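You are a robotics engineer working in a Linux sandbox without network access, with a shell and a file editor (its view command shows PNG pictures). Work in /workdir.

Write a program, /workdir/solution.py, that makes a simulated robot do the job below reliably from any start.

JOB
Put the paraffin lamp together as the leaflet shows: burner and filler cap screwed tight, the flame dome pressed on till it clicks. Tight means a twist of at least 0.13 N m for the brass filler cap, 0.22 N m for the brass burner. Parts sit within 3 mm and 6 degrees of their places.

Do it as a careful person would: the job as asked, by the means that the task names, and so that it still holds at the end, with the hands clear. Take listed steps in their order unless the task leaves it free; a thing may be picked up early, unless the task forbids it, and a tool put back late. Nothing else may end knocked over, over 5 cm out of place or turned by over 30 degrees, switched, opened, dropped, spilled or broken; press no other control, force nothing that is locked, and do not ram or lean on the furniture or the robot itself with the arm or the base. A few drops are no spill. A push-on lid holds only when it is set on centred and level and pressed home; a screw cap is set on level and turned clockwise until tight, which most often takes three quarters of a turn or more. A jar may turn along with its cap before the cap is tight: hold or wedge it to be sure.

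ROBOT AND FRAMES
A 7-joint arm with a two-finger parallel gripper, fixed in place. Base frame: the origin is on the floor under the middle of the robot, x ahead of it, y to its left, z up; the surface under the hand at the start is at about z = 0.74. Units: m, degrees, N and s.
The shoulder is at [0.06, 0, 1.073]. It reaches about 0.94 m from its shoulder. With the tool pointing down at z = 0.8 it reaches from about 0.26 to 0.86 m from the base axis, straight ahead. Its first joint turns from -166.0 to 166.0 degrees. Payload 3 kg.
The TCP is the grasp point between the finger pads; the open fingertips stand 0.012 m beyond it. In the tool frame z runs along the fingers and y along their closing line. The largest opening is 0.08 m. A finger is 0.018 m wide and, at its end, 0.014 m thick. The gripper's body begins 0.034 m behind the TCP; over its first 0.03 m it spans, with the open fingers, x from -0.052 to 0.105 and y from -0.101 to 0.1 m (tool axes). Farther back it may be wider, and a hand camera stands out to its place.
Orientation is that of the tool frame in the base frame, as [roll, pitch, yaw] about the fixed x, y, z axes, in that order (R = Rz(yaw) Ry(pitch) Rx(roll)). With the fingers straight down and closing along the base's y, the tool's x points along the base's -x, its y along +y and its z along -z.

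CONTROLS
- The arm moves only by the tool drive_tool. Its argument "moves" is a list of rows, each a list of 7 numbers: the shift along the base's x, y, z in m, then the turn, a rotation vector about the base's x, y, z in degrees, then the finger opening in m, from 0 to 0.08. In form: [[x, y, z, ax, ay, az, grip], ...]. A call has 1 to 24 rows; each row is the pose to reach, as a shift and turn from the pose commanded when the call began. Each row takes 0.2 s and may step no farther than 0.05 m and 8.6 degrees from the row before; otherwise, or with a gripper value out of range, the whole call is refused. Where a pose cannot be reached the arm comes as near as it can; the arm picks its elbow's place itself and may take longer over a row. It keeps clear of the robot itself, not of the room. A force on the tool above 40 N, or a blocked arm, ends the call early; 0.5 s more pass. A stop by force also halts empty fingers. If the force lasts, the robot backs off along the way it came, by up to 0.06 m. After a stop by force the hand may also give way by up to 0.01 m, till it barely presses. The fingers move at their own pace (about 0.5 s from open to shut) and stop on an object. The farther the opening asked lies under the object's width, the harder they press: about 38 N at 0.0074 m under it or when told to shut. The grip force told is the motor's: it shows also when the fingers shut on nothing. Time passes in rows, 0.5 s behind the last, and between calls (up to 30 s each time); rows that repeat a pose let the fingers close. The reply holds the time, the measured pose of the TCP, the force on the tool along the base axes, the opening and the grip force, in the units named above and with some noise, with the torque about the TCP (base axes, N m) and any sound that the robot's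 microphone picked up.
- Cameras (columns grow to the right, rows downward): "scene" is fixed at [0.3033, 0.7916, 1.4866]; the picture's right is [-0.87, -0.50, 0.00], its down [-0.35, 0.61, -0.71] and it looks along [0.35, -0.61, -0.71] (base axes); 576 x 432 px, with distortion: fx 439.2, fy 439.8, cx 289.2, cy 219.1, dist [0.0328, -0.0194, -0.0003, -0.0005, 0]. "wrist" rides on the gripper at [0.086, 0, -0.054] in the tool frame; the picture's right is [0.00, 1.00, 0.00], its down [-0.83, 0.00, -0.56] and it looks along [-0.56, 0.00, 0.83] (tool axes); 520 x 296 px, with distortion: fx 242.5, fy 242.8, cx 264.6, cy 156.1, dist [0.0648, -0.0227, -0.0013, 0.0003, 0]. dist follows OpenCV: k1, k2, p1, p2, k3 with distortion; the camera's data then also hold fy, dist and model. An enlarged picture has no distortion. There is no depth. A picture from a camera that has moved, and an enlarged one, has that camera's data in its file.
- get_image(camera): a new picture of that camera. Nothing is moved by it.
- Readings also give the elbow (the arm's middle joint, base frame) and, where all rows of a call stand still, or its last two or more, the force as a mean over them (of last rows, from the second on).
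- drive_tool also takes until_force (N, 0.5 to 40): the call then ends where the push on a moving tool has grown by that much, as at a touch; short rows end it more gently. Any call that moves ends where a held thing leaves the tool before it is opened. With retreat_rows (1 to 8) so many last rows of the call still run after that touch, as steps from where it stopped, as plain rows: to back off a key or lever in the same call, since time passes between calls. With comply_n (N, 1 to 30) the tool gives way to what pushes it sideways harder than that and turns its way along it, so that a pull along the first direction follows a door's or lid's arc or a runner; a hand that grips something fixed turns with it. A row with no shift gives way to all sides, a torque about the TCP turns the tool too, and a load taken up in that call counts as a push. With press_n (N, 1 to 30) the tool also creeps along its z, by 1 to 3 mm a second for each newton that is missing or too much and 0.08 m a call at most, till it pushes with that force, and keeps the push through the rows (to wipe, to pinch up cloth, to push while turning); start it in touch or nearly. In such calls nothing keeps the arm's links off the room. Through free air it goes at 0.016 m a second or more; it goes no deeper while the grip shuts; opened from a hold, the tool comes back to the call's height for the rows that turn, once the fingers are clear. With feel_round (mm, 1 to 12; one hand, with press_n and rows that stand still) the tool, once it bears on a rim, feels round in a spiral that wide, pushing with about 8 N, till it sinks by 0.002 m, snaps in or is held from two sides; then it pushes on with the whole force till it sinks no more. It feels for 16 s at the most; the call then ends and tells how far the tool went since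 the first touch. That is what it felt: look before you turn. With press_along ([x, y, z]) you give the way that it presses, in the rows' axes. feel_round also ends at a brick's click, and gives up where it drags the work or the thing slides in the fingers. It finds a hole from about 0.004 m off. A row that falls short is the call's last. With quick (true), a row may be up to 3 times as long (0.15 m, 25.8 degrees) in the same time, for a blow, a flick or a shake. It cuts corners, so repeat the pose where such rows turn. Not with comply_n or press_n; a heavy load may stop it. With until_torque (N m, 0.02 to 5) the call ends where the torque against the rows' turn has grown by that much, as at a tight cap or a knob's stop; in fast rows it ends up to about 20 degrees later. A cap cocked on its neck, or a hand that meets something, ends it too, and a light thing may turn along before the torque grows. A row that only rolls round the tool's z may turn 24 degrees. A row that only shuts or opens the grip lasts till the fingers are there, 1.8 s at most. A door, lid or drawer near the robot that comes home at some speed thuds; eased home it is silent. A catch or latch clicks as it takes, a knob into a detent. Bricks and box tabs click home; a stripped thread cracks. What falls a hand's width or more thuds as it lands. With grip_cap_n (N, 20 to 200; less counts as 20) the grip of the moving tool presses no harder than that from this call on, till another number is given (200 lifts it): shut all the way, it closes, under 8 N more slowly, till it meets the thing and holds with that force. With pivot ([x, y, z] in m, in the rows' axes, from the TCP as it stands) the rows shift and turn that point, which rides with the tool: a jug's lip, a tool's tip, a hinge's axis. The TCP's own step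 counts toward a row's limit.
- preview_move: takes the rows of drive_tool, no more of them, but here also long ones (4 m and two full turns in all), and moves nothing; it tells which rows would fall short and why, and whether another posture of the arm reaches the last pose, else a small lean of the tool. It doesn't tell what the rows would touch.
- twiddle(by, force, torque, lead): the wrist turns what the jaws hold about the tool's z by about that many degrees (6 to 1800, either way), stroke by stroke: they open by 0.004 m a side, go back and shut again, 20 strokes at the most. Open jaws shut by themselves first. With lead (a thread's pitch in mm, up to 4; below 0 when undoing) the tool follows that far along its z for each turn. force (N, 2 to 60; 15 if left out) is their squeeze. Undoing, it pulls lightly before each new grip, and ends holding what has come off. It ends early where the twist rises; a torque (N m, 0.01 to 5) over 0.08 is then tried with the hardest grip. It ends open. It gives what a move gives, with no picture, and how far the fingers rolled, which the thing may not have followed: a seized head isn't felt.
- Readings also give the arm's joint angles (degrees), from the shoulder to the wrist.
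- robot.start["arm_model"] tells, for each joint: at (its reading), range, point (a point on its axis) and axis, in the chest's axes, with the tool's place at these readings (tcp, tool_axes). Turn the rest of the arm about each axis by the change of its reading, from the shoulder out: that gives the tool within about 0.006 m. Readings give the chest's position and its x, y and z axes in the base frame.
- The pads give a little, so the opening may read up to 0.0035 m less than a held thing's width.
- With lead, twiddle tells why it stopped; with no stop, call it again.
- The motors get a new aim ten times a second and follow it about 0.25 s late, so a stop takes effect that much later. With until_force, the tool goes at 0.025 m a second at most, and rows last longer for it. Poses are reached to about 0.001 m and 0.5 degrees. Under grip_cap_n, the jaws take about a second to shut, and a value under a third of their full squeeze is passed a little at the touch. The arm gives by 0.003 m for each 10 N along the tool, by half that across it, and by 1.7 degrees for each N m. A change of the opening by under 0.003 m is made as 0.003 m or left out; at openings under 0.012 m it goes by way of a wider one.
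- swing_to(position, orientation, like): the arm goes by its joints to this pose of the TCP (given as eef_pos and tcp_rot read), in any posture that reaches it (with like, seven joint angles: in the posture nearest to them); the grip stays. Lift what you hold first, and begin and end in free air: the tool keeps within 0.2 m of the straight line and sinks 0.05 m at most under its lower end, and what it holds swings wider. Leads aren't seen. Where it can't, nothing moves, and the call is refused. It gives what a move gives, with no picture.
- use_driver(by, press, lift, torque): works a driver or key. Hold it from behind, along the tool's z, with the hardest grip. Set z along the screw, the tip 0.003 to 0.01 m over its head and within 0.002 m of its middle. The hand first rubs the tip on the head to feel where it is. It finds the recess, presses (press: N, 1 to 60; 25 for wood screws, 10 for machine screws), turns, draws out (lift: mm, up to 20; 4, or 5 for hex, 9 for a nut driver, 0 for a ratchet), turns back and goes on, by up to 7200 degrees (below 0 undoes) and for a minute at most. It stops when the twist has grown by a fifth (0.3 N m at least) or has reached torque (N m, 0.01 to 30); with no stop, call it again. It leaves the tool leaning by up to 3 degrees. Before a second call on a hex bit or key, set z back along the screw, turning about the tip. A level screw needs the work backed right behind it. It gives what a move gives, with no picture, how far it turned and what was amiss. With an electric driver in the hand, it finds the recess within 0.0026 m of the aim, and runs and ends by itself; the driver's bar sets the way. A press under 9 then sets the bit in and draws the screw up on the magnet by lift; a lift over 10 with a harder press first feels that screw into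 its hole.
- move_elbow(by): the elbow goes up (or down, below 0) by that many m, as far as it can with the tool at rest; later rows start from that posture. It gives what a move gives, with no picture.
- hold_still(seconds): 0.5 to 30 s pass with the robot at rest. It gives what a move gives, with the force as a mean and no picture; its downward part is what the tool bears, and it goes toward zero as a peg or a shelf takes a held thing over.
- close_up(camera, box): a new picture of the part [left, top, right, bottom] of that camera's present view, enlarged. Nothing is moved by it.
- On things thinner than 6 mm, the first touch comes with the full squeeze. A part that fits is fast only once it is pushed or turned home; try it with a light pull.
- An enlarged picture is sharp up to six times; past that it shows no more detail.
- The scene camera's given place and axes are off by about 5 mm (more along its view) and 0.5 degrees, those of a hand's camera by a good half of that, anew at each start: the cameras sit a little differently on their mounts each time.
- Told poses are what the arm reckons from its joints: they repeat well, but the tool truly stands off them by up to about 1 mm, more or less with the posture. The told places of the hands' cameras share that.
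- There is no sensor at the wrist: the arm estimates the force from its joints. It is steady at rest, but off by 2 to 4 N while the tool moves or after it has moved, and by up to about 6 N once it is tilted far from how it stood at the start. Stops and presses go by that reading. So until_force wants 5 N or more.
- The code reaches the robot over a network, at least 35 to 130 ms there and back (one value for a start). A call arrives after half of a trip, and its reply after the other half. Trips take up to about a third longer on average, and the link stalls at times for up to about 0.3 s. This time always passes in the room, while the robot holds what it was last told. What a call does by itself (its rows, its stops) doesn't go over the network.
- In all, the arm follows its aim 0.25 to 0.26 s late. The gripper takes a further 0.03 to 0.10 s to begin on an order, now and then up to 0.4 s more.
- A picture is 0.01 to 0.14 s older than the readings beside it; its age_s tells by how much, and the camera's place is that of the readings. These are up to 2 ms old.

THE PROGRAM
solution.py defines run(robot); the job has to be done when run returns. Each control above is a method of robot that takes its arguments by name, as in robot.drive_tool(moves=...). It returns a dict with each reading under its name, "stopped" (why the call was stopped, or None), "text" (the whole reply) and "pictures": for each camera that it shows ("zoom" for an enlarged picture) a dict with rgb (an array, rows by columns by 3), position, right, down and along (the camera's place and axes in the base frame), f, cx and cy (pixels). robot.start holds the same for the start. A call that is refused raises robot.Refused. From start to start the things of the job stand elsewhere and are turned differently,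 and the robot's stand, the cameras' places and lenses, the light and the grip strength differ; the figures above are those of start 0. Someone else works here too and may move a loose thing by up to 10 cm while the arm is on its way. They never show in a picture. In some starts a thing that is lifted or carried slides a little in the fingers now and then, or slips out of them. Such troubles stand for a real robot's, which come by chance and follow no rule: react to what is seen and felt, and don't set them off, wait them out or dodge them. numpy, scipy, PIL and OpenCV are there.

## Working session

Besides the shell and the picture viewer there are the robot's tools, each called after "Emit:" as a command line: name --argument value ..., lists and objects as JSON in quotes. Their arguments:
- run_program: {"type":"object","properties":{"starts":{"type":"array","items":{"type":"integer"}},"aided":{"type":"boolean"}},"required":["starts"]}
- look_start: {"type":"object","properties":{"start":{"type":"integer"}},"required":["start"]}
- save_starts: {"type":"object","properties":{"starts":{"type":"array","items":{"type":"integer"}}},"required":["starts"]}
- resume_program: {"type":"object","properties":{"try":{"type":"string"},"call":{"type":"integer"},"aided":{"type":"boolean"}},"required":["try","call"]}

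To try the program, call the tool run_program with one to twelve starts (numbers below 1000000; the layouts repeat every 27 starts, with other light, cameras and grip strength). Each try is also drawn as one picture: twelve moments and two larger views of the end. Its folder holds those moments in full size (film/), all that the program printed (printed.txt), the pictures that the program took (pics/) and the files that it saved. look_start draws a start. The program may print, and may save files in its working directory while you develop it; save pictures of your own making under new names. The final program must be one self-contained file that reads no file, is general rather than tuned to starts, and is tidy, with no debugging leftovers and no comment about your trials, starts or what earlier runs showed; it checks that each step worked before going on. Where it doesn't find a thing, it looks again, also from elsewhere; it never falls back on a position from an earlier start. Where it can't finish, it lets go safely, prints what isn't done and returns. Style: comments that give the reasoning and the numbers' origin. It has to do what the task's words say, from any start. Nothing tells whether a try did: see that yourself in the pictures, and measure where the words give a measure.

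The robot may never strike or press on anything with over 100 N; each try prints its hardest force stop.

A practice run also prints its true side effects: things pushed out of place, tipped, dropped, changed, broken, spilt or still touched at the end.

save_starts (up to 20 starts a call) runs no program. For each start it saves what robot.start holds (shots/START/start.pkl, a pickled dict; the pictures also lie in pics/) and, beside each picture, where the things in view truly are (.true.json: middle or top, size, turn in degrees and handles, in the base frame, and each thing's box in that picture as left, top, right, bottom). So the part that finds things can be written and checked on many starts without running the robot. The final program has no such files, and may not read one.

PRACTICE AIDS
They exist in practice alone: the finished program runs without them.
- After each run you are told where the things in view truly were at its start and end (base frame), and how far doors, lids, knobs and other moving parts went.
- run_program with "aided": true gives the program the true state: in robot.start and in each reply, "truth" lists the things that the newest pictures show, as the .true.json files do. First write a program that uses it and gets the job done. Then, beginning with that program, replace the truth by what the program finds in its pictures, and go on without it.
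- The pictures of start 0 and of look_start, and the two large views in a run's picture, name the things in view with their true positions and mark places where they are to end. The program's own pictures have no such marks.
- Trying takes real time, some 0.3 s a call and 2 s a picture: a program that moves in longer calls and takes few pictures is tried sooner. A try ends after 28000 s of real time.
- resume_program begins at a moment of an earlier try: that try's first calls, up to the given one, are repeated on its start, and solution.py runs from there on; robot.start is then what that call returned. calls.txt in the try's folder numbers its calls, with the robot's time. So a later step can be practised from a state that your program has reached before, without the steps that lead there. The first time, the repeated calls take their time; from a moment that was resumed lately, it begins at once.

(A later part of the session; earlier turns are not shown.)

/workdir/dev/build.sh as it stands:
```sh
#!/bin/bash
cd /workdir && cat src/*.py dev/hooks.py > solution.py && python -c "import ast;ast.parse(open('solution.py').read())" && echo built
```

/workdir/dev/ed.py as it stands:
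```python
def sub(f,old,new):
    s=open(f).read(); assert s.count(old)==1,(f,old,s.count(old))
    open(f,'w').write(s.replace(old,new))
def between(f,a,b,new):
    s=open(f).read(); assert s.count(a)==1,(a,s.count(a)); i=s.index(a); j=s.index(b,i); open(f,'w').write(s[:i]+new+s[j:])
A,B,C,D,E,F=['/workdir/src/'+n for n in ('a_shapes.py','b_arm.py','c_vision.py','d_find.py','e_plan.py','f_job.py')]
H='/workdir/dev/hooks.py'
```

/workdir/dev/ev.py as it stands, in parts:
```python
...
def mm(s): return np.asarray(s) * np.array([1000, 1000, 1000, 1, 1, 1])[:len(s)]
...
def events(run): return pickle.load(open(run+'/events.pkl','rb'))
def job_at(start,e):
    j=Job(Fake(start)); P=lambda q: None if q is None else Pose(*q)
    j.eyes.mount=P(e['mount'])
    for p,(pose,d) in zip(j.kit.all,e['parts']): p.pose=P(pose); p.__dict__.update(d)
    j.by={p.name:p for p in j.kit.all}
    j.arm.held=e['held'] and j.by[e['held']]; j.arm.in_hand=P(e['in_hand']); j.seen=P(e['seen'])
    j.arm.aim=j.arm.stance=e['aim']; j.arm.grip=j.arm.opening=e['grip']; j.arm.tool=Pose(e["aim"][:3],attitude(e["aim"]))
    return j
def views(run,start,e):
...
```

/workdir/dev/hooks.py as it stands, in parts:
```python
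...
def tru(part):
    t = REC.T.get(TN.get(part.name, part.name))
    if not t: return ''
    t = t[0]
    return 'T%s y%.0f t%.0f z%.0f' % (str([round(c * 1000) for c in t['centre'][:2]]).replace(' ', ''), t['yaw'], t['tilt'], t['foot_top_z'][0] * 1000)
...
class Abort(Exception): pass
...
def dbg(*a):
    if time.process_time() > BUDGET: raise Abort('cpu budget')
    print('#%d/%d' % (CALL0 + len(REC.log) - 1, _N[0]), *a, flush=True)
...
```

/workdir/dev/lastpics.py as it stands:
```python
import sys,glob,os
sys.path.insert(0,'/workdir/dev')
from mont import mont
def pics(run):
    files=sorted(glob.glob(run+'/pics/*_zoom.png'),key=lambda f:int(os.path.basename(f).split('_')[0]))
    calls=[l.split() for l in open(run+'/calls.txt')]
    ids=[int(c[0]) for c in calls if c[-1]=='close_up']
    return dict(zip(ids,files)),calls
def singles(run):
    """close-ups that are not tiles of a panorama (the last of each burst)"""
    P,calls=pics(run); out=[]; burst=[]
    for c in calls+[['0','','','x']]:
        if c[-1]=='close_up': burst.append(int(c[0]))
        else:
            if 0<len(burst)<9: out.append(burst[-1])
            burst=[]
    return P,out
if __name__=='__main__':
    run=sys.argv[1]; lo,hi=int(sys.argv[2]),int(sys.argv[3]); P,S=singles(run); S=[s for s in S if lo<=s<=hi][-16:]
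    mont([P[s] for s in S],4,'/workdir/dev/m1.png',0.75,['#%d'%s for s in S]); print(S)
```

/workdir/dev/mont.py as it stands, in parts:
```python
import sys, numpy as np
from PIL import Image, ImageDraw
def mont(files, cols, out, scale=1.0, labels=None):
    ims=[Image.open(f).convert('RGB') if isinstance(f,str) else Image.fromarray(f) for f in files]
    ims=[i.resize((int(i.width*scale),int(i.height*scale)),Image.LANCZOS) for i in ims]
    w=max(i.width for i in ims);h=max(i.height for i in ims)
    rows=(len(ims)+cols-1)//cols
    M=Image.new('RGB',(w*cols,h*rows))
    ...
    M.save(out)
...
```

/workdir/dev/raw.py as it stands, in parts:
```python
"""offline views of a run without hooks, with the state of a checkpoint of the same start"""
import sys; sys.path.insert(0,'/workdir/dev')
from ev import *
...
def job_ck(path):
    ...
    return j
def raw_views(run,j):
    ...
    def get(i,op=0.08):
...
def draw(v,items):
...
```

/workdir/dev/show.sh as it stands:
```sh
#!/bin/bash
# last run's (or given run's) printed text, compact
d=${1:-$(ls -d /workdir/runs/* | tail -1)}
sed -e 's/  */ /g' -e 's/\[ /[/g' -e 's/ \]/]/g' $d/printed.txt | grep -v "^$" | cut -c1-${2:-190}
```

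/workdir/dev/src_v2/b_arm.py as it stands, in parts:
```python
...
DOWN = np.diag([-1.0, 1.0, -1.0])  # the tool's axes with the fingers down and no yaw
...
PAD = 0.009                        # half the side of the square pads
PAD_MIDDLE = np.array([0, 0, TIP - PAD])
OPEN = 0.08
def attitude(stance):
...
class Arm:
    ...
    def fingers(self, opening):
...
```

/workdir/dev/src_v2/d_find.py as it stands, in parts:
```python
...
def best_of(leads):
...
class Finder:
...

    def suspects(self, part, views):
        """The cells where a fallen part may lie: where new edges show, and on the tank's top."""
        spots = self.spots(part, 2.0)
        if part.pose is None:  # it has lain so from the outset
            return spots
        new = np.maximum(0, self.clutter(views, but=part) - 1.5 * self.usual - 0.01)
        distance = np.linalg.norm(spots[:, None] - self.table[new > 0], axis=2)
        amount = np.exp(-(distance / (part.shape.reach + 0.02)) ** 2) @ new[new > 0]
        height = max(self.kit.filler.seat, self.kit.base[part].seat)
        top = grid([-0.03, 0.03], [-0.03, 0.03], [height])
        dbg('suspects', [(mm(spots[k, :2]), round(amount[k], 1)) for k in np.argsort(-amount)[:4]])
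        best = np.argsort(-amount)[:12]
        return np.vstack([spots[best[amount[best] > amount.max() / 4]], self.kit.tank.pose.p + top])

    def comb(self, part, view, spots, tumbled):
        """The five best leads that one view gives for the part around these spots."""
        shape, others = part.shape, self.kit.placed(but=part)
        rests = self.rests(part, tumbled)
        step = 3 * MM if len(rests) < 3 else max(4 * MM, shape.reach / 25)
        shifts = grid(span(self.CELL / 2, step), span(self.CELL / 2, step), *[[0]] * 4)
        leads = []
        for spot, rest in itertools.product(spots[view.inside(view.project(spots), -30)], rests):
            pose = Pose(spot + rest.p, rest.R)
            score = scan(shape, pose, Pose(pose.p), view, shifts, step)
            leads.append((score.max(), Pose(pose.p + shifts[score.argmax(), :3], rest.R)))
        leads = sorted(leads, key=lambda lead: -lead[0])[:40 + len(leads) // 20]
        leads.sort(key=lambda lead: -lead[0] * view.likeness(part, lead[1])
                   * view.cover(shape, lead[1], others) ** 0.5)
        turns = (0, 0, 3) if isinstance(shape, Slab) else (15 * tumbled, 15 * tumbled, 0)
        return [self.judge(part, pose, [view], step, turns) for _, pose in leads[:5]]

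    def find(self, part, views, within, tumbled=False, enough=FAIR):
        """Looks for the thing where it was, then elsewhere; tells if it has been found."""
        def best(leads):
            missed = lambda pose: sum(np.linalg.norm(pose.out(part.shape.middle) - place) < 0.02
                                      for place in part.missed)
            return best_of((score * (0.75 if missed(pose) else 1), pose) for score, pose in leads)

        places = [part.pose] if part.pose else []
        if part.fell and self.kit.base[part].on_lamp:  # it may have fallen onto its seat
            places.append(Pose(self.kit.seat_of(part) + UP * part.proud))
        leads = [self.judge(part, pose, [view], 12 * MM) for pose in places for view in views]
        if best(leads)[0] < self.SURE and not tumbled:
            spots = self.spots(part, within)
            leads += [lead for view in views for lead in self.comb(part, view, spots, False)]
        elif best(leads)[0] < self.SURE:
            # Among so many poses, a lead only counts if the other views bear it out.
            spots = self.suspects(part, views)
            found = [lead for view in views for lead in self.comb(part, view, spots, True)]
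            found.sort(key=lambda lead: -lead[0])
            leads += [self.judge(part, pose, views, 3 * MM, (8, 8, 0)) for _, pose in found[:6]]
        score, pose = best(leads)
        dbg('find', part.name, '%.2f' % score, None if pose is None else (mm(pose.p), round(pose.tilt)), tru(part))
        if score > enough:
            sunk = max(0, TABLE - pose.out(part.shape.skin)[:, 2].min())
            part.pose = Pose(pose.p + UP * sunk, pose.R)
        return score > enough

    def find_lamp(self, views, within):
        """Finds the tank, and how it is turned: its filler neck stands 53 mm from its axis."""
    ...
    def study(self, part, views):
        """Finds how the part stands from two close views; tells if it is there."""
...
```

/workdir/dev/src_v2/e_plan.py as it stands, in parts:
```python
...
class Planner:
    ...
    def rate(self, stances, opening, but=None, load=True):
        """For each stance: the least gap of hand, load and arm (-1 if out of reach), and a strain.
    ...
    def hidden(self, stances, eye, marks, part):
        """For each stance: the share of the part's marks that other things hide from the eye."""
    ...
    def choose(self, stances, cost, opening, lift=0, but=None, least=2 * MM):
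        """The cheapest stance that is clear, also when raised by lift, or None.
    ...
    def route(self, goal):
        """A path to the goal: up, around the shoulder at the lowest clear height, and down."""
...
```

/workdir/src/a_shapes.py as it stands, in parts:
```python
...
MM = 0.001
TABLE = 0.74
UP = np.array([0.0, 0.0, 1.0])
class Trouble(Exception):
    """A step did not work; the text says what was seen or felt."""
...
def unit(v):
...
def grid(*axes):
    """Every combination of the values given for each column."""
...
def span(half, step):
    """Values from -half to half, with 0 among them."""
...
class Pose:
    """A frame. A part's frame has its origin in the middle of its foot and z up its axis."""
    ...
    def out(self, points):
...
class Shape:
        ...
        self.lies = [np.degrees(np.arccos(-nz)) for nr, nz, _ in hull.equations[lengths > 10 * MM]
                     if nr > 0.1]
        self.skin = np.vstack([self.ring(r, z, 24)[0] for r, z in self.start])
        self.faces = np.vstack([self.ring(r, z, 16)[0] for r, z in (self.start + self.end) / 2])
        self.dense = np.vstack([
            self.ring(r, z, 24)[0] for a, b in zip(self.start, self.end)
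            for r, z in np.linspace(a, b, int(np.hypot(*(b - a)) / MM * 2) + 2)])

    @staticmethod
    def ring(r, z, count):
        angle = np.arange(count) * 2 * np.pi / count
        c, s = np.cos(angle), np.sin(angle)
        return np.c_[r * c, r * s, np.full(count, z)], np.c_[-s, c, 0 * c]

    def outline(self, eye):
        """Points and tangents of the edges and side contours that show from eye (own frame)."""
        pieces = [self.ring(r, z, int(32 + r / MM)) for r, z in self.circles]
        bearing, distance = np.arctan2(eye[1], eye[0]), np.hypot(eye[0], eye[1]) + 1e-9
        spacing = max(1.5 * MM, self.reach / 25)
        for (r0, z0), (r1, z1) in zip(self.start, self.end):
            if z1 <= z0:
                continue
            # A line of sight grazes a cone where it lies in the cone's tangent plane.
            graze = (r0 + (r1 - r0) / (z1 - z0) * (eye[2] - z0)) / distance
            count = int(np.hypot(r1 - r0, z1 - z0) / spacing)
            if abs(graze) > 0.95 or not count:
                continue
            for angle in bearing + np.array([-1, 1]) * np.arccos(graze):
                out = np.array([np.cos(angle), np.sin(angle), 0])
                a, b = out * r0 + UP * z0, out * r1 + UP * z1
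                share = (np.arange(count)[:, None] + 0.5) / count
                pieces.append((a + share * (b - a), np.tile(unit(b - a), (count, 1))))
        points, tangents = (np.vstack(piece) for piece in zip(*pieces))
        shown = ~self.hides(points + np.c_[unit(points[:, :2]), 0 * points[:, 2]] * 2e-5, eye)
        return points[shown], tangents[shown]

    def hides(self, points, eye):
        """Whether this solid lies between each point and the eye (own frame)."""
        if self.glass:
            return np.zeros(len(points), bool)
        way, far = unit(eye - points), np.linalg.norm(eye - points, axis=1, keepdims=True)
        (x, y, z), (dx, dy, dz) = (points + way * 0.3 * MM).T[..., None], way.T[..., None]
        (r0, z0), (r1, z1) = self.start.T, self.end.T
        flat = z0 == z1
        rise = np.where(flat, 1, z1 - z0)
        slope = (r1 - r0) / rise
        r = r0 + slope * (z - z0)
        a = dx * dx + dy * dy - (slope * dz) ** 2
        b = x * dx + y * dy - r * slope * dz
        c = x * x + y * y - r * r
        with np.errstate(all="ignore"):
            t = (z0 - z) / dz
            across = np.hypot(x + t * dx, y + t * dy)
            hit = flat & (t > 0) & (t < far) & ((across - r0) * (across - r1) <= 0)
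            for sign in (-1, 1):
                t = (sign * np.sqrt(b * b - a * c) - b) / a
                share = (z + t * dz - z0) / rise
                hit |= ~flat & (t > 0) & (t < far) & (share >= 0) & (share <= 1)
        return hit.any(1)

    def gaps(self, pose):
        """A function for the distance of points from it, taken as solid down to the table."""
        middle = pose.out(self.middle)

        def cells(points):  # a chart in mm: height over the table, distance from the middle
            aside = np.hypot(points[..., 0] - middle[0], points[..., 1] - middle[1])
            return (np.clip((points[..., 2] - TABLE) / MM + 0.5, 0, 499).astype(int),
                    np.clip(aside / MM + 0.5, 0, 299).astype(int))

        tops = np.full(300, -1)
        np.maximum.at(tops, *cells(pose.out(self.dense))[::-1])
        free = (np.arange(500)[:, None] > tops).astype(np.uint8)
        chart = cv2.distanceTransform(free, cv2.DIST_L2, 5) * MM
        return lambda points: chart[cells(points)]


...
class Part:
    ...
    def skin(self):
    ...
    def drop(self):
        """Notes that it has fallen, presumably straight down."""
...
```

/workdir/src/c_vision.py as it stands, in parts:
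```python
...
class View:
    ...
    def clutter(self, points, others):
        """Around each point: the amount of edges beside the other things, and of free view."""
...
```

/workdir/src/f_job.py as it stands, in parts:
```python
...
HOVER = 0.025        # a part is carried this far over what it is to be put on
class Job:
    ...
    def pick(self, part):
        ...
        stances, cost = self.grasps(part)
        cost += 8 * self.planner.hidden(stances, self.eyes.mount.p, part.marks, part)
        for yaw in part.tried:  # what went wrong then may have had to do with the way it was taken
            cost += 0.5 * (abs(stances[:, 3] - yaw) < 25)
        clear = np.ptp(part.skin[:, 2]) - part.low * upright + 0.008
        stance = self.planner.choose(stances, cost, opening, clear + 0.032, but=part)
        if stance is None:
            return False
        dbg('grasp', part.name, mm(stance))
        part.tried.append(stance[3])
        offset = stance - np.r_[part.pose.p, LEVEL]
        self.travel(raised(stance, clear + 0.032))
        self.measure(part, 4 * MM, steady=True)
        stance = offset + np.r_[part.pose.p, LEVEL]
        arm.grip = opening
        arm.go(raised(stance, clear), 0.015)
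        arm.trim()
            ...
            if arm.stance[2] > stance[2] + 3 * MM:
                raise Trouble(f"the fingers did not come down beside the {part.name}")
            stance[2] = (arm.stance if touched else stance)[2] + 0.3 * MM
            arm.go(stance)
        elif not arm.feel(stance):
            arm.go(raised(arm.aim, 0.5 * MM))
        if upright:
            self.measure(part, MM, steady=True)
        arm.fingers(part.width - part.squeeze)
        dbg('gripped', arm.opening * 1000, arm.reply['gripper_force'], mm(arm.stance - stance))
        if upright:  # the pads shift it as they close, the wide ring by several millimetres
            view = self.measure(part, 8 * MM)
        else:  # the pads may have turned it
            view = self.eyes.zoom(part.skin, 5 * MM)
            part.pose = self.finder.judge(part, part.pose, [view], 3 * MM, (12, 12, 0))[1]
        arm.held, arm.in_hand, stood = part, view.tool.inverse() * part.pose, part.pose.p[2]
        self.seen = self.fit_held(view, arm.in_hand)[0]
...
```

```bash
cd /workdir && python - <<'EOF'
import sys; sys.path.insert(0,'dev')
from ed import *
between(D,"    def suspects(self","    def comb(",'''    @staticmethod
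    def odds(part, places):
        """From 1 down: how likely the thing has got to these places from its last known one."""
        if part.pose is None:
            return 1
        return 1 / (1 + (np.linalg.norm((places - part.middle)[..., :2], axis=-1) / 0.6) ** 2)

    def suspects(self, part, views):
        """The cells where a fallen part may lie: where new edges show, and on the lamp."""
        kit, spots = self.kit, self.spots(part, 2.0)
        if part.pose is None:  # it has lain so from the outset
            return spots
        new = np.maximum(0, self.clutter(views, but=part) - 1.5 * self.usual - 0.01)
        distance = np.linalg.norm(spots[:, None] - self.table[new > 0], axis=2)
        amount = np.exp(-(distance / (part.shape.reach + 0.02)) ** 2) @ new[new > 0]
        amount *= self.odds(part, spots)
        heights = [kit.filler.seat] + [kit.holder.seat] * kit.ring.on_lamp
        tops = kit.tank.pose.p + grid([-0.03, 0.03], [-0.03, 0.03], heights)
        dbg('suspects', [(mm(spots[k, :2]), round(amount[k], 1)) for k in np.argsort(-amount)[:4]])
        best = np.argsort(-amount)[:12]
        return np.vstack([spots[best[amount[best] > amount.max() / 4]], tops])

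''')
between(D,"        def best(leads):","        places = [part.pose]",'''        def best(leads):
            rated = []
            for score, pose in leads:
                middle = pose.out(part.shape.middle)
                if any(np.linalg.norm(middle - place) < 0.02 for place in part.missed):
                    score *= 0.75
                rated.append((score * self.odds(part, middle), (score, pose)))
            return best_of(rated)[1] or (0.0, None)

''')
sub(A,'''    def outline(self, eye):
        """Points and tangents of the edges''','''    def width(self, low, high):
        """Its largest diameter between these heights."""
        return 2 * self.dense[(self.dense[:, 2] >= low) & (self.dense[:, 2] <= high), 0].max()

    def outline(self, eye):
        """Points and tangents of the edges''')
between(F,"    @staticmethod\n    def holds(","        dbg('grasp'",'''    @staticmethod
    def holds(part, pose, yaws, leans, low):
        """Stances that put the pads on the part in that pose, from that far over its foot on."""
        yaw, lean, side = grid(yaws, leans, sorted({-part.side, part.side})).T
        stances = np.c_[np.zeros((len(yaw), 3)), yaw, 0 * yaw, lean]
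        R = attitude(stances)
        extent = lambda way: PAD * np.abs(way @ R[..., ::2]).sum(1)  # of a pad, from its middle
        pads = pose.p + pose.axis * (low + extent(pose.axis))[:, None]
        pads += R[..., 1] * side[:, None]
        ground = pose.out(part.shape.skin)[:, 2].min()
        pads[:, 2] = np.maximum(pads[:, 2], ground + 0.4 * MM + extent(UP))
        stances[:, :3] = pads - R @ PAD_MIDDLE
        return stances

    def crosswise(self, pose, turned=0):
        """The yaws at which the closing line is square to a tilted axis, or turned from there."""
        allowed = self.planner.yaws(pose.p)
        yaws = np.degrees(np.arctan2(pose.axis[1], pose.axis[0])) + turned + span(540, 180)
        return yaws[(yaws > allowed[0] - 25) & (yaws < allowed[-1] + 25)]

    def grasps(self, part):
        """Stances in which the part can be gripped by its usual band, and their costs."""
        pose = part.pose
        yaws = self.crosswise(pose) if 4 < pose.tilt < 172 else self.planner.yaws(pose.p)
        leans = [0, 4, -4, 8, -8, 13, -13, 19, 25, 32, 40]
        if pose.tilt > 45:
            leans += [-19, -24]
        elif part is self.kit.shade:  # the chimney will pass through it, beside the hand
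            leans = [60]
        stances = self.holds(part, pose, yaws, leans, part.low)
        if pose.tilt > 45:
            # To stand it up, the hand can lean far only to the side that lifts its camera.
            axis = DOWN @ (pose.axis @ attitude(stances)).T
            needed = np.degrees(np.arctan2(-axis[0], axis[2]))
            return stances, np.abs(needed - 20) / 10 + 8 * (needed < -35)
        # The same lean has to reach over the lamp, even if the part slides down by 20 mm.
        over = Pose(self.kit.tank.pose.p + UP * (part.entry + HOVER + 0.02))
        later = self.planner.yaws(over.p)
        gaps, strain = self.planner.rate(self.holds(part, over, later, leans, part.low), OPEN, part)
        strain = np.where(gaps > 0, strain, 6).reshape(len(later), -1).min(0)
        per_lean = 1 / 4 if part.shape.height < 0.01 else 1 / 12  # a leaning pad misses a thin part
        return stances, np.abs(stances[:, 5]) * per_lean + np.tile(strain, len(yaws))

    def grips(self, part):
        """Ways to grip the part, the best first: stances, costs, width to span, width to pinch."""
        shape, pose = part.shape, part.pose
        widest = part.width if pose.tilt < 4 or part.side else 2 * shape.radius
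        usual = self.grasps(part)
        yield *usual, widest + 0.014, part.width
        yield *usual, widest + 0.007, part.width
        if abs(pose.tilt - 90) < 30 and not part.side:
            # Where it lies hemmed in, any grip will do to bring it out: along it, or by its ends.
            lows = np.arange(-4 * MM, shape.height - 0.012, 3 * MM)
            for low in sorted(lows, key=lambda low: abs(low + PAD - shape.height / 2)):
                stances = self.holds(part, pose, self.crosswise(pose), [0, 8, -8], low)
                yield (stances, np.abs(stances[:, 5]) / 8,
                       shape.width(low - 4 * MM, low + 2 * PAD + 4 * MM) + 0.007,
                       shape.width(low + 2 * MM, low + 2 * PAD - 2 * MM))
            ends = np.ptp(shape.skin @ (unit(pose.axis * [1, 1, 0]) @ pose.R))
            stances = self.holds(part, pose, self.crosswise(pose, 90), [0, 8, -8], shape.height / 2)
            yield stances, np.abs(stances[:, 5]) / 8, ends + 0.005, shape.height

    def pick(self, part):
        """Lifts the part and finds how it sits in the fingers; False if the hand has no room."""
        arm, upright = self.arm, part.pose.tilt < 4
        if upright:
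            part.pose = Pose(part.pose.p)
        clear = np.ptp(part.skin[:, 2]) - part.low * upright + 0.008
        for stances, cost, opening, width in self.grips(part):
            cost = cost + 8 * self.planner.hidden(stances, self.eyes.mount.p, part.marks, part)
            for yaw in part.tried:  # what went wrong then may have had to do with the way in
                cost += 0.5 * (abs(stances[:, 3] - yaw) < 25)
            opening = min(opening, OPEN)
            stance = self.planner.choose(stances, cost, opening, clear + 0.032, but=part)
            if stance is not None and width < opening - 4 * MM:
                break
        else:
            return False
''')
sub(F,"arm.fingers(part.width - part.squeeze)","arm.fingers(width - part.squeeze)")
sub(F,"dbg('grasp', part.name, mm(stance))","dbg('grasp', part.name, mm(stance), 'opening %.0f width %.0f' % (opening * 1000, width * 1000))")
EOF
cat > /tmp/t3.py <<'EOF'
import sys; sys.path.insert(0,'/workdir/dev')
from raw import *
from mont import mont
import time
class Done(Exception): pass
def trial(j,part):
    def travel(goal): j.planner.route(goal); raise Done
    j.travel=travel; t0=time.time()
    try: print('pick',j.pick(part))
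    except Done: print('ok %.1fs'%(time.time()-t0))
j=job_ck('runs/045_start109/ck_cork_washer.pkl'); get,panos=raw_views('runs/044_start109',j)
kit=j.kit; cork=kit.cork
t=get(359).tool
for lo in (360,410):
    V=[get(p) for p in panos if lo<p[0]][:3]
    cork.pose=Pose(np.r_[t.p[:2],TABLE]); cork.fell=True
    j.finder.find(cork,V,0.2,True)
print(j.finder.study(cork,[get(449),get(452)])); trial(j,cork)
j=job_ck('runs/045_start111/ck_wick_tube.pkl'); get,panos=raw_views('runs/044_start111',j)
kit=j.kit; wick=kit.wick
V=[get(p) for p in panos if 295<p[0]][:3]
j.finder.find_lamp(V,0.2)
wick.pose=Pose(np.r_[get(293).tool.p[:2],TABLE]); wick.fell=True
j.finder.find(wick,V,0.2,True)
V=[get(334),get(336)]
print(j.finder.study(wick,V)); trial(j,wick)
mont([draw(v,[(p.shape,p.pose) for p in kit.all if p.on_lamp or p is wick]) for v in V],2,'dev/m1.png',1.4)
EOF
python /tmp/t3.py
```

```text
suspects [(array([180., 900.]), np.float64(0.2)), (array([180., 960.]), np.float64(0.1)), (array([180., 840.]), np.float64(0.1)), (array([120., 720.]), np.float64(0.1))]
find cork washer 0.84 (array([643.3, 198.3, 833.6]), 37) 
suspects [(array([180., 900.]), np.float64(0.2)), (array([180., 960.]), np.float64(0.1)), (array([120., 720.]), np.float64(0.1)), (array([120., 780.]), np.float64(0.0))]
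find cork washer 0.84 (array([643.4, 198.3, 833.8]), 37) 
study cork washer 0.77 [644.3 198.6 832.1] moved [ 0.8  0.3 -1.7] tilt 37.2 
True
grasp cork washer [647.5 206.  845.3  66.6   0.    4. ] opening 56 width 42
ok 0.3s
find tank 0.86 (array([570.1, 171.1, 739.6]), 0) 
filler [581.1 222.9 820.1] [229.7  30.8]
suspects [(array([660., 300.]), np.float64(0.4)), (array([660., 360.]), np.float64(0.3)), (array([600., 300.]), np.float64(0.2)), (array([660., 240.]), np.float64(0.2))]
find wick tube 0.72 (array([608.6, 226.3, 826.2]), 81) 
study wick tube 0.79 [609.9 226.5 825.1] moved [ 1.3  0.2 -1.1] tilt 81.8 
True
grasp wick tube [607.7 190.8 833.3  86.5   0.    0. ] opening 29 width 22
ok 0.1s
```

```bash
cd /workdir && cat >> dev/hooks.py <<'EOF'
_survey, _fit_part, ROUNDS = Job.survey, Job.fit_part, {}
def _sv(self):
    ROUNDS[ROUNDS.get('now')] = ROUNDS.get(ROUNDS.get('now'), 0) + 1
    if ROUNDS[ROUNDS.get('now')] > 5: raise Abort('too many rounds')
    return _survey(self)
def _fp(self, part):
    ROUNDS['now'] = part.name
    return _fit_part(self, part)
Job.survey, Job.fit_part = _sv, _fp
EOF
cat > dev/chaos2.py <<'EOF'
# dev only: drops parts over the lamp on purpose, to try the recovery
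BUDGET = 1500
SETS = eval(open('/workdir/dev/drops2.txt').read())
_place, DONE = Job.place, set()
def _drop(self, part):
    seed = int(abs(REC.start['pictures']['scene']['f']) * 1000)
    rng = np.random.default_rng(seed + len(DONE))
    key = min(SETS, key=lambda k: np.linalg.norm(np.array(k) - self.kit.tank.pose.p[:2] * 1000))
    if part.name in DONE or part.name not in SETS[key]:
        return _place(self, part)
    DONE.add(part.name)
    arm = self.arm
    a, r = rng.uniform(0, 2 * np.pi), rng.uniform(0.015, 0.045)
    foot = self.kit.tank.pose.p + [r * np.cos(a), r * np.sin(a), part.entry + HOVER]
    st = np.vstack([self.upright(foot + UP * h, self.planner.yaws(foot, 30)) for h in (0, 0.02, 0.04)])
    goal = self.planner.choose(st, st[:, 2] * 100, 0.08)
    self.travel(goal)
    arm.held = None; part.drop()
    g = arm.grip
    arm.fingers(min(0.08, arm.opening + 0.012)); self.robot.hold_still(seconds=2); arm.fingers(g)
    dbg('DROPPED', part.name, 'r %.0f' % (r * 1000), mm(goal), tru(part))
    raise Trouble('dropped on purpose')
Job.place = _drop
EOF
python - <<'EOF'
import json,glob
for n in (1,3,4,8,10,13,14,16):
    t=json.load(open(glob.glob('/workdir/shots/%d/pics/*scene.true.json'%n)[0]))
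    t=t if isinstance(t,list) else t.get('things',t)
    print(n,[x['centre'] for x in t if 'tank' in x['name']])
EOF
```

```text
1 [[0.681, 0.216, 0.787]]
3 [[0.572, 0.171, 0.787]]
4 [[0.796, 0.082, 0.787]]
8 [[0.646, 0.225, 0.787]]
10 [[0.636, 0.078, 0.787]]
13 [[0.6, 0.239, 0.787]]
14 [[0.46, 0.083, 0.787]]
16 [[0.744, 0.097, 0.787]]
```

```bash
cd /workdir && cat > dev/drops2.txt <<'EOF'
{(681,216): ['red washer','wick tube','burner','chimney holder','glass chimney'],
 (572,171): ['filler cap','cork washer','shade ring','flame dome','shade'],
 (636,78): ['filler cap','wick tube','burner','shade ring','flame dome'],
 (600,239): ['red washer','wick tube','cork washer','chimney holder','flame dome']}
EOF
dev/build.sh && cat dev/chaos2.py >> solution.py && python dev/dry.py 1 2>&1 | tail -5
```

```text
built
L1 rows 1998 cpu 27 j6 20 |  | red: hid 0 gap 9 yaw -80 lean 0 | cap: hid 0 gap 37 yaw 10 lean 13, sweep 310 | tube: hid 0 gap 22 yaw -10 lean 8 | cork: hid 0 gap 46 yaw 10 lean 8 | burner: hid 0 gap 24 yaw 70 lean 0, sweep 310, sweep 120 | ring: hid 0 gap 42 yaw -35 lean 0 | holder: hid 0 gap 15 yaw -60 lean 0 | dome: hid 0 gap 36 yaw 70 lean 0 | chimney: hid 0 gap 23 yaw -30 lean 0 | shade: hid 0 gap 11 yaw 70 lean 60
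```

Emit:
run_program --starts '[1,3,10,13]' --aided true

```text
start 1: the program ran to its end; ended at 961 s after 844 calls; force stops 0; side effects: none; picture: runs/046_start1/film.png
truly, at the start (base frame, m): paraffin lamp tank middle [0.681, 0.216, 0.787], turned -142.0 degrees; small red washer middle [0.539, 0.288, 0.742], turned -102.0 degrees; wick tube middle [0.555, 0.087, 0.777], turned 80.0 degrees; cork washer middle [0.451, 0.115, 0.756], turned -52.0 degrees; shade ring middle [0.762, -0.024, 0.747], turned -172.0 degrees; chimney holder middle [0.626, 0.361, 0.748], turned 98.0 degrees; glass chimney middle [0.716, 0.388, 0.81], turned 149.0 degrees; lamp shade middle [0.668, -0.213, 0.789], turned -40.0 degrees; brass filler cap middle [0.521, -0.108, 0.748], turned -44.0 degrees; brass burner middle [0.622, 0.457, 0.757], turned -155.0 degrees; steel flame dome middle [0.583, 0.536, 0.751], turned 53.0 degrees; washer board middle [0.466, 0.095, 0.747], turned -52.0 degrees
truly, at the end (base frame, m): paraffin lamp tank middle [0.676, 0.217, 0.787], turned -138.0 degrees; small red washer middle [0.637, 0.182, 0.822], turned 142.0 degrees; wick tube middle [0.676, 0.217, 0.831], turned 58.0 degrees; cork washer middle [0.676, 0.217, 0.822], turned -18.0 degrees; shade ring middle [0.677, 0.217, 0.851], turned -84.0 degrees; chimney holder middle [0.718, 0.226, 0.848], turned 111.0 degrees; glass chimney middle [0.716, 0.388, 0.81], turned 149.0 degrees; lamp shade middle [0.668, -0.213, 0.789], turned -40.0 degrees; brass filler cap middle [0.637, 0.182, 0.832], turned -2.0 degrees; brass burner middle [0.676, 0.217, 0.841], turned -41.0 degrees; steel flame dome middle [0.583, 0.536, 0.751], turned 53.0 degrees; washer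 board middle [0.466, 0.095, 0.747], turned -52.0 degrees

start 3: the program ran to its end; ended at 1117 s after 1081 calls; force stops 0; side effects: none; picture: runs/046_start3/film.png
truly, at the start (base frame, m): paraffin lamp tank middle [0.572, 0.171, 0.787], turned 76.0 degrees; small red washer middle [0.769, -0.135, 0.742], turned -138.0 degrees; wick tube middle [0.704, 0.439, 0.777], turned -70.0 degrees; cork washer middle [0.609, 0.026, 0.756], turned -76.0 degrees; shade ring middle [0.773, 0.033, 0.747], turned -13.0 degrees; chimney holder middle [0.753, 0.3, 0.748], turned 165.0 degrees; glass chimney middle [0.614, 0.656, 0.81], turned 4.0 degrees; lamp shade middle [0.714, -0.271, 0.789], turned 35.0 degrees; brass filler cap middle [0.578, -0.138, 0.748], turned 47.0 degrees; brass burner middle [0.633, 0.425, 0.757], turned 17.0 degrees; steel flame dome middle [0.61, 0.517, 0.751], turned -12.0 degrees; washer board middle [0.615, 0.002, 0.747], turned -76.0 degrees
truly, at the end (base frame, m): paraffin lamp tank middle [0.571, 0.171, 0.787], turned 76.0 degrees; wick tube middle [0.571, 0.17, 0.831], turned -15.0 degrees; shade ring middle [0.572, 0.171, 0.851], turned -56.0 degrees; chimney holder middle [0.571, 0.171, 0.856], turned -151.0 degrees; glass chimney middle [0.614, 0.656, 0.81], turned 4.0 degrees; lamp shade middle [0.714, -0.271, 0.789], turned 35.0 degrees; brass filler cap middle [0.585, 0.222, 0.832], turned 121.0 degrees; brass burner middle [0.571, 0.171, 0.841], turned -30.0 degrees; steel flame dome middle [0.532, 0.172, 0.836], turned -95.0 degrees

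start 10: the program ran to its end; ended at 948 s after 933 calls; force stops 0; side effects: none; picture: runs/046_start10/film.png
truly, at the start (base frame, m): paraffin lamp tank middle [0.636, 0.078, 0.787], turned -84.0 degrees; small red washer middle [0.462, 0.087, 0.742], turned -114.0 degrees; wick tube middle [0.712, 0.204, 0.777], turned 64.0 degrees; cork washer middle [0.492, -0.094, 0.756], turned -75.0 degrees; shade ring middle [0.734, -0.118, 0.747], turned 16.0 degrees; chimney holder middle [0.34, 0.279, 0.748], turned 41.0 degrees; glass chimney middle [0.656, 0.396, 0.81], turned -40.0 degrees; lamp shade middle [0.712, -0.322, 0.789], turned -135.0 degrees; brass filler cap middle [0.539, -0.282, 0.748], turned 90.0 degrees; brass burner middle [0.644, 0.23, 0.757], turned 164.0 degrees; steel flame dome middle [0.432, 0.171, 0.751], turned -110.0 degrees; wick block middle [0.53, 0.25, 0.763], turned -90.0 degrees; washer board middle [0.499, -0.118, 0.747], turned -75.0 degrees
truly, at the end (base frame, m): paraffin lamp tank middle [0.635, 0.077, 0.787], turned -85.0 degrees; wick tube middle [0.635, 0.076, 0.831], turned 46.0 degrees; shade ring middle [0.635, 0.077, 0.851], turned 11.0 degrees; chimney holder middle [0.635, 0.077, 0.856], turned 46.0 degrees; glass chimney middle [0.656, 0.396, 0.81], turned -40.0 degrees; lamp shade middle [0.712, -0.322, 0.789], turned -135.0 degrees; brass filler cap middle [0.64, 0.024, 0.832], turned -133.0 degrees; brass burner middle [0.635, 0.077, 0.841], turned -81.0 degrees; steel flame dome middle [0.639, 0.122, 0.836], turned 29.0 degrees; wick block middle [0.53, 0.25, 0.763], turned -90.0 degrees

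start 13: the program ran to its end; ended at 1075 s after 1074 calls; force stops 0; side effects: none; picture: runs/046_start13/film.png
truly, at the start (base frame, m): paraffin lamp tank middle [0.6, 0.239, 0.787], turned 166.0 degrees; small red washer middle [0.831, 0.205, 0.742], turned 74.0 degrees; wick tube middle [0.381, 0.316, 0.777], turned -12.0 degrees; cork washer middle [0.52, 0.053, 0.756], turned -75.0 degrees; shade ring middle [0.7, 0.044, 0.747], turned 92.0 degrees; chimney holder middle [0.658, 0.511, 0.748], turned -54.0 degrees; glass chimney middle [0.339, 0.471, 0.81], turned -160.0 degrees; lamp shade middle [0.702, -0.175, 0.789], turned -3.0 degrees; brass filler cap middle [0.433, -0.096, 0.748], turned 43.0 degrees; brass burner middle [0.438, 0.203, 0.757], turned -51.0 degrees; steel flame dome middle [0.505, 0.62, 0.751], turned -132.0 degrees; washer board middle [0.527, 0.029, 0.747], turned -75.0 degrees
truly, at the end (base frame, m): paraffin lamp tank middle [0.6, 0.239, 0.787], turned 166.0 degrees; small red washer middle [0.548, 0.252, 0.822], turned 61.0 degrees; wick tube middle [0.599, 0.24, 0.831], turned 56.0 degrees; shade ring middle [0.6, 0.24, 0.851], turned 168.0 degrees; chimney holder middle [0.6, 0.239, 0.856], turned 30.0 degrees; glass chimney middle [0.339, 0.471, 0.81], turned -160.0 degrees; lamp shade middle [0.702, -0.175, 0.789], turned -3.0 degrees; brass filler cap middle [0.548, 0.252, 0.832], turned 109.0 degrees; brass burner middle [0.6, 0.239, 0.841], turned -30.0 degrees; steel flame dome middle [0.64, 0.261, 0.858], turned -121.0 degrees; wick block middle [0.53, 0.4, 0.763], turned -90.0 degrees
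```

```bash
cd /workdir; for d in runs/046_start*; do echo "#### $d"; dev/show.sh $d 170 | grep -E "DROPPED|Looking|Stopped|==|Trace|Error|real |set down|released|MOVED" ; done
```

```text
#### runs/046_start1
== red washer call 74 t=74.1
#100/13 DROPPED red washer r 29 [700.9 236.6 871.8 120.4 0.1 0.4] T[701,236] y-93 t0 z820
Looking again: dropped on purpose.
== filler cap call 177 t=188.7
== down filler cap call 245 t=299.2
== wick tube call 261 t=320.9
#285/107 DROPPED wick tube r 33 [657.9 187.8 918.4 -2.5 -0.1 7.9] T[656,188] y76 t0 z820
Looking again: dropped on purpose.
== cork washer call 363 t=431.2
== burner call 405 t=479.2
#429/202 DROPPED burner r 43 [639.4 235.6 928.4 122.2 -0.2 -0.] T[639,235] y-142 t0 z820
Looking again: dropped on purpose.
== down burner call 535 t=656.9
== shade ring call 560 t=692.5
== chimney holder call 598 t=741.1
#622/297 DROPPED chimney holder r 19 [696.7 216.6 908.2 148.8 -0.1 -0.] T[718,226] y111 t120 z814
Looking again: dropped on purpose.
Looking again: the hand has no room to grip the chimney holder.
Looking again: the hand has no room to grip the chimney holder.
Looking again: the hand has no room to grip the chimney holder.
Looking again: the hand has no room to grip the chimney holder.
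Looking again: the hand has no room to grip the chimney holder.
Stopped: too many rounds. Not done: chimney holder, flame dome, glass chimney, shade.
real 1191 s, cpu 214 s {'drive_tool': (252, 490), 'close_up': (536, 224), 'move_elbow': (4, 3), 'drive_tool/until_force': (39, 89), 'hold_still': (4, 6), 'drive_tool/pres
real peak MB 372
#### runs/046_start10
== red washer call 69 t=65.9
== filler cap call 110 t=117.2
#134/43 DROPPED filler cap r 23 [623.3 57.6 874. 45.8 0.1 -0.1] T[616,48] y107 t0 z820
Looking again: dropped on purpose.
== down filler cap call 234 t=268.1
== wick tube call 249 t=289.0
#271/100 DROPPED wick tube r 20 [629. 97.1 917. 19.7 0.1 0.1] T[630,98] y66 t0 z820
Looking again: dropped on purpose.
== cork washer call 351 t=390.5
== burner call 392 t=435.3
#416/201 DROPPED burner r 33 [612.3 52. 928.7 135.3 0. 0.1] T[608,46] y167 t6 z819
Looking again: dropped on purpose.
#472/222 set down burner [664.2 265.7 775.3 63.7 -0.5 5.9]
#475/222 released tilt 0.2 over 2.1 T[665,265] y-161 t0 z740
== down burner call 544 t=635.1
== shade ring call 567 t=670.5
#591/287 DROPPED shade ring r 18 [669.9 44.2 912.4 48.9 0.1 0.1] T[636,77] y11 t0 z844
Looking again: dropped on purpose.
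== chimney holder call 635 t=721.5
== flame dome call 679 t=767.2
#703/339 DROPPED flame dome r 34 [610.8 103. 914.9 20.6 0. 12.9] T[639,122] y29 t90 z814
Looking again: dropped on purpose.
Looking again: the hand has no room to grip the flame dome.
Looking again: the hand has no room to grip the flame dome.
Looking again: the hand has no room to grip the flame dome.
Looking again: the hand has no room to grip the flame dome.
Looking again: the hand has no room to grip the flame dome.
Stopped: too many rounds. Not done: flame dome, glass chimney, shade.
real 1217 s, cpu 204 s {'drive_tool': (280, 501), 'close_up': (592, 256), 'drive_tool/until_force': (46, 94), 'hold_still': (5, 7), 'move_elbow': (2, 2), 'drive_tool/pres
real peak MB 357
#### runs/046_start13
== red washer call 72 t=67.5
#100/13 DROPPED red washer r 25 [583.6 219.4 872.4 92.7 0.4 -4.2] T[583,221] y133 t29 z820
Looking again: dropped on purpose.
#160/34 set down red washer [455.5 505. 757.9 61.9 -0.1 31.]
#163/34 released tilt 0.1 over -1.9 T[454,504] y148 t1 z740
== filler cap call 206 t=210.8
== down filler cap call 270 t=310.1
== wick tube call 286 t=330.3
#309/122 DROPPED wick tube r 42 [633.6 262.8 917.8 34.6 0.2 7.9] T[633,263] y-12 t0 z820
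Looking again: dropped on purpose.
== cork washer call 384 t=431.1
#411/181 DROPPED cork washer r 32 [585. 270.2 906.9 37.2 0.2 4.] T[585,271] y-65 t0 z820
Looking again: dropped on purpose.
== burner call 491 t=525.4
== down burner call 558 t=625.8
== shade ring call 579 t=658.7
== chimney holder call 618 t=704.2
 #640 MOVED shade ring [0.599, 0.24, 0.851] t0 -> [0.599, 0.238, 0.856] t14, tcp [0.5693, 0.2066, 0.9067] t=729.1
#642/312 DROPPED chimney holder r 43 [569.5 206.7 907.2 122. 0.1 0.2] T[567,205] y-44 t2 z847
Looking again: dropped on purpose.
 #690 MOVED shade ring [0.599, 0.239, 0.855] t11 -> [0.6, 0.24, 0.851] t0, tcp [0.567, 0.205, 0.8621] t=784.2
 #690 MOVED chimney holder [0.568, 0.205, 0.857] t1 -> [0.57, 0.207, 0.862] t12, tcp [0.567, 0.205, 0.8621] t=784.2
== flame dome call 716 t=810.8
#740/365 DROPPED flame dome r 37 [631.4 255.7 913.8 124. 0.2 -0.3] T[640,261] y-121 t55 z835
Looking again: dropped on purpose.
Looking again: the flame dome is not where it was.
Looking again: the flame dome is not where it was.
Looking again: the flame dome is not where it was.
Looking again: the flame dome is not where it was.
Looking again: the flame dome is not where it was.
Stopped: too many rounds. Not done: flame dome, glass chimney, shade.
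real 1391 s, cpu 269 s {'drive_tool': (299, 586), 'close_up': (707, 262), 'move_elbow': (6, 4), 'drive_tool/until_force': (49, 109), 'hold_still': (5, 6), 'drive_tool/pre
real peak MB 481
#### runs/046_start3
== red washer call 69 t=68.3
== filler cap call 109 t=124.2
#133/43 DROPPED filler cap r 37 [534.5 162.9 874.4 58.9 -0. -0.2] T[534,163] y51 t0 z820
Looking again: dropped on purpose.
== down filler cap call 234 t=274.7
== wick tube call 250 t=295.2
== cork washer call 290 t=340.8
#316/137 DROPPED cork washer r 18 [586.3 165. 906.5 87.4 0. -0.3] T[616,156] y-152 t180 z820
Looking again: dropped on purpose.
== burner call 396 t=440.7
== down burner call 464 t=543.6
== shade ring call 487 t=579.1
 #510 MOVED shade ring [0.665, 0.109, 0.792] t43 -> [0.675, 0.103, 0.787] t37, tcp [0.554, 0.1102, 0.9119] t=607.3
#511/238 DROPPED shade ring r 24 [554.1 109.8 912.1 -32.9 0.9 -0.1] T[675,103] y-11 t37 z732
Looking again: dropped on purpose.
#571/259 set down shade ring [538. -83.8 761.6 88.5 0.9 37.9]
#575/259 released tilt 0.3 over -0.6 T[471,-83] y-80 t0 z740
== chimney holder call 617 t=741.0
== flame dome call 652 t=785.2
#677/342 DROPPED flame dome r 18 [551.6 171. 913.4 119.2 0. 0.1] T[532,172] y-95 t90 z817
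Looking again: dropped on purpose.
Looking again: the flame dome is not where it was.
Looking again: the flame dome is not where it was.
Looking again: the flame dome is not where it was.
Looking again: the flame dome is not where it was.
Looking again: the flame dome is not where it was.
Stopped: too many rounds. Not done: flame dome, glass chimney, shade.
real 1378 s, cpu 274 s {'drive_tool': (295, 562), 'close_up': (721, 277), 'drive_tool/until_force': (48, 101), 'hold_still': (4, 7), 'move_elbow': (5, 5), 'drive_tool/pre
real peak MB 707
```

```bash
cd /workdir && for r in 3 13 10; do echo "## $r"; dev/show.sh runs/046_start$r 170 | sed -n '/DROPPED flame dome/,$p' | grep -E "flame dome|suspects" | grep -v Looking | head -12; done; cat > /tmp/t4.py <<'EOF'
import sys; sys.path.insert(0,'/workdir/dev')
from raw import *
from mont import mont
ims=[]
for r,name,after in ((1,'chimney holder',622),(10,'flame dome',703),(3,'flame dome',677),(13,'flame dome',740)):
    run='runs/046_start%d'%r; start,E=events(run)
    e=[x for x in E if x['kind']=='study' and x['last']>after][0]
    j=job_at(start,e); get=views(run,start,e); part=j.by[name]
    ims+=[draw(get(i),[(part.shape,part.pose)]) for i in e['args'][1][1]]
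mont(ims,4,'dev/m1.png',0.75)
EOF
python /tmp/t4.py
```

```text
## 3
#677/342 DROPPED flame dome r 18 [551.6 171. 913.4 119.2 0. 0.1] T[532,172] y-95 t90 z817
#714/342 suspects [(array([660., 300.]), np.float64(1.9)), (array([600., 300.]), np.float64(1.1)), (array([660., 240.]), np.float64(0.7)), (array([600., 240.]), np.float6
#714/342 find flame dome 0.55 (array([535.3, 175.5, 829.5]), 32) T[532,172] y-95 t90 z817
#720/356 study flame dome 0.36 [535.2 177. 823.2] moved [-0.2 1.5 -6.2] tilt 26.4 T[532,172] y-95 t90 z817
#757/356 suspects [(array([660., 300.]), np.float64(2.0)), (array([600., 300.]), np.float64(1.2)), (array([660., 240.]), np.float64(0.7)), (array([600., 240.]), np.float6
#757/356 find flame dome 0.50 (array([530. , 175.4, 857.3]), 41) T[532,172] y-95 t90 z817
#764/370 study flame dome 0.46 [537.1 173.4 828.9] moved [7.1 -2. -28.4] tilt 26.2 T[532,172] y-95 t90 z817
#802/370 suspects [(array([660., 300.]), np.float64(1.8)), (array([600., 300.]), np.float64(1.1)), (array([660., 240.]), np.float64(0.6)), (array([60., 900.]), np.float64
#802/370 find flame dome 0.42 (array([529.9, 174.3, 857.]), 41) T[532,172] y-95 t90 z817
#846/370 suspects [(array([0., 840.]), np.float64(2.5)), (array([0., 780.]), np.float64(2.5)), (array([300., 900.]), np.float64(2.4)), (array([0., 900.]), np.float64(2.2)
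#846/370 find flame dome 0.29 (array([539.8, 168.6, 857.7]), 41) T[532,172] y-95 t90 z817
#892/370 suspects [(array([-300., 480.]), np.float64(3.3)), (array([-240., 480.]), np.float64(3.1)), (array([-120., 480.]), np.float64(2.7)), (array([-120., 420.]), np.fl
## 13
#740/365 DROPPED flame dome r 37 [631.4 255.7 913.8 124. 0.2 -0.3] T[640,261] y-121 t55 z835
#782/365 suspects [(array([660., 360.]), np.float64(1.4)), (array([720., 360.]), np.float64(0.6)), (array([660., 180.]), np.float64(0.2)), (array([600., 360.]), np.float6
#782/365 find flame dome 0.57 (array([698.9, 324.4, 756.3]), 82) T[640,261] y-121 t55 z835
#788/379 study flame dome 0.36 [657.1 317.9 739.1] moved [-41.8 -6.4 -17.1] tilt 87.0 T[640,261] y-121 t55 z835
#826/379 suspects [(array([660., 360.]), np.float64(1.0)), (array([720., 360.]), np.float64(0.6)), (array([600., 360.]), np.float64(0.2)), (array([720., 300.]), np.float6
#826/379 find flame dome 0.47 (array([635.4, 267.7, 860.9]), 45) T[640,261] y-121 t55 z835
#832/393 study flame dome 0.41 [643.5 262.8 855.9] moved [8.1 -4.9 -5.] tilt 43.2 T[640,261] y-121 t55 z835
#871/393 suspects [(array([660., 360.]), np.float64(1.2)), (array([720., 360.]), np.float64(0.6)), (array([600., 360.]), np.float64(0.2)), (array([720., 300.]), np.float6
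#871/393 find flame dome 0.37 (array([654.6, 255.2, 846.7]), 93) T[640,261] y-121 t55 z835
#921/393 suspects [(array([120., 840.]), np.float64(2.7)), (array([120., 900.]), np.float64(2.6)), (array([180., 900.]), np.float64(1.8)), (array([840., -480.]), np.float
#921/393 find flame dome 0.53 (array([594.3, 240. , 859.4]), 0) T[640,261] y-121 t55 z835
#927/407 study flame dome 0.36 [596.8 237.3 859.4] moved [2.4 -2.7 0.] tilt 4.7 T[640,261] y-121 t55 z835
## 10
#703/339 DROPPED flame dome r 34 [610.8 103. 914.9 20.6 0. 12.9] T[639,122] y29 t90 z814
#743/339 suspects [(array([720., 180.]), np.float64(2.4)), (array([780., 180.]), np.float64(0.9)), (array([720., 240.]), np.float64(0.7)), (array([660., 180.]), np.float6
#743/339 find flame dome 0.55 (array([636.4, 126.5, 833.9]), 71) T[639,122] y29 t90 z814
#748/353 study flame dome 0.81 [643.5 112.2 835.5] moved [7.1 -14.3 1.6] tilt 90.2 T[639,122] y29 t90 z814
#785/353 find flame dome 0.71 (array([642.2, 111.9, 836.8]), 90) T[639,122] y29 t90 z814
#792/367 study flame dome 0.80 [643.7 112.3 835.2] moved [1.5 0.5 -1.6] tilt 90.6 T[639,122] y29 t90 z814
#831/367 find flame dome 0.70 (array([642. , 111.7, 837.3]), 91) T[639,122] y29 t90 z814
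#836/381 study flame dome 0.79 [643.5 112. 835.6] moved [1.6 0.3 -1.7] tilt 90.4 T[639,122] y29 t90 z814
#875/381 find flame dome 0.70 (array([642.2, 111.8, 837.2]), 90) T[639,122] y29 t90 z814
#881/395 study flame dome 0.80 [643.8 112.3 835.6] moved [1.6 0.6 -1.6] tilt 90.5 T[639,122] y29 t90 z814
#919/395 find flame dome 0.72 (array([642. , 111.7, 837.7]), 90) T[639,122] y29 t90 z814
#926/409 study flame dome 0.82 [643.5 112.2 835.3] moved [1.6 0.5 -2.4] tilt 90.4 T[639,122] y29 t90 z814
```

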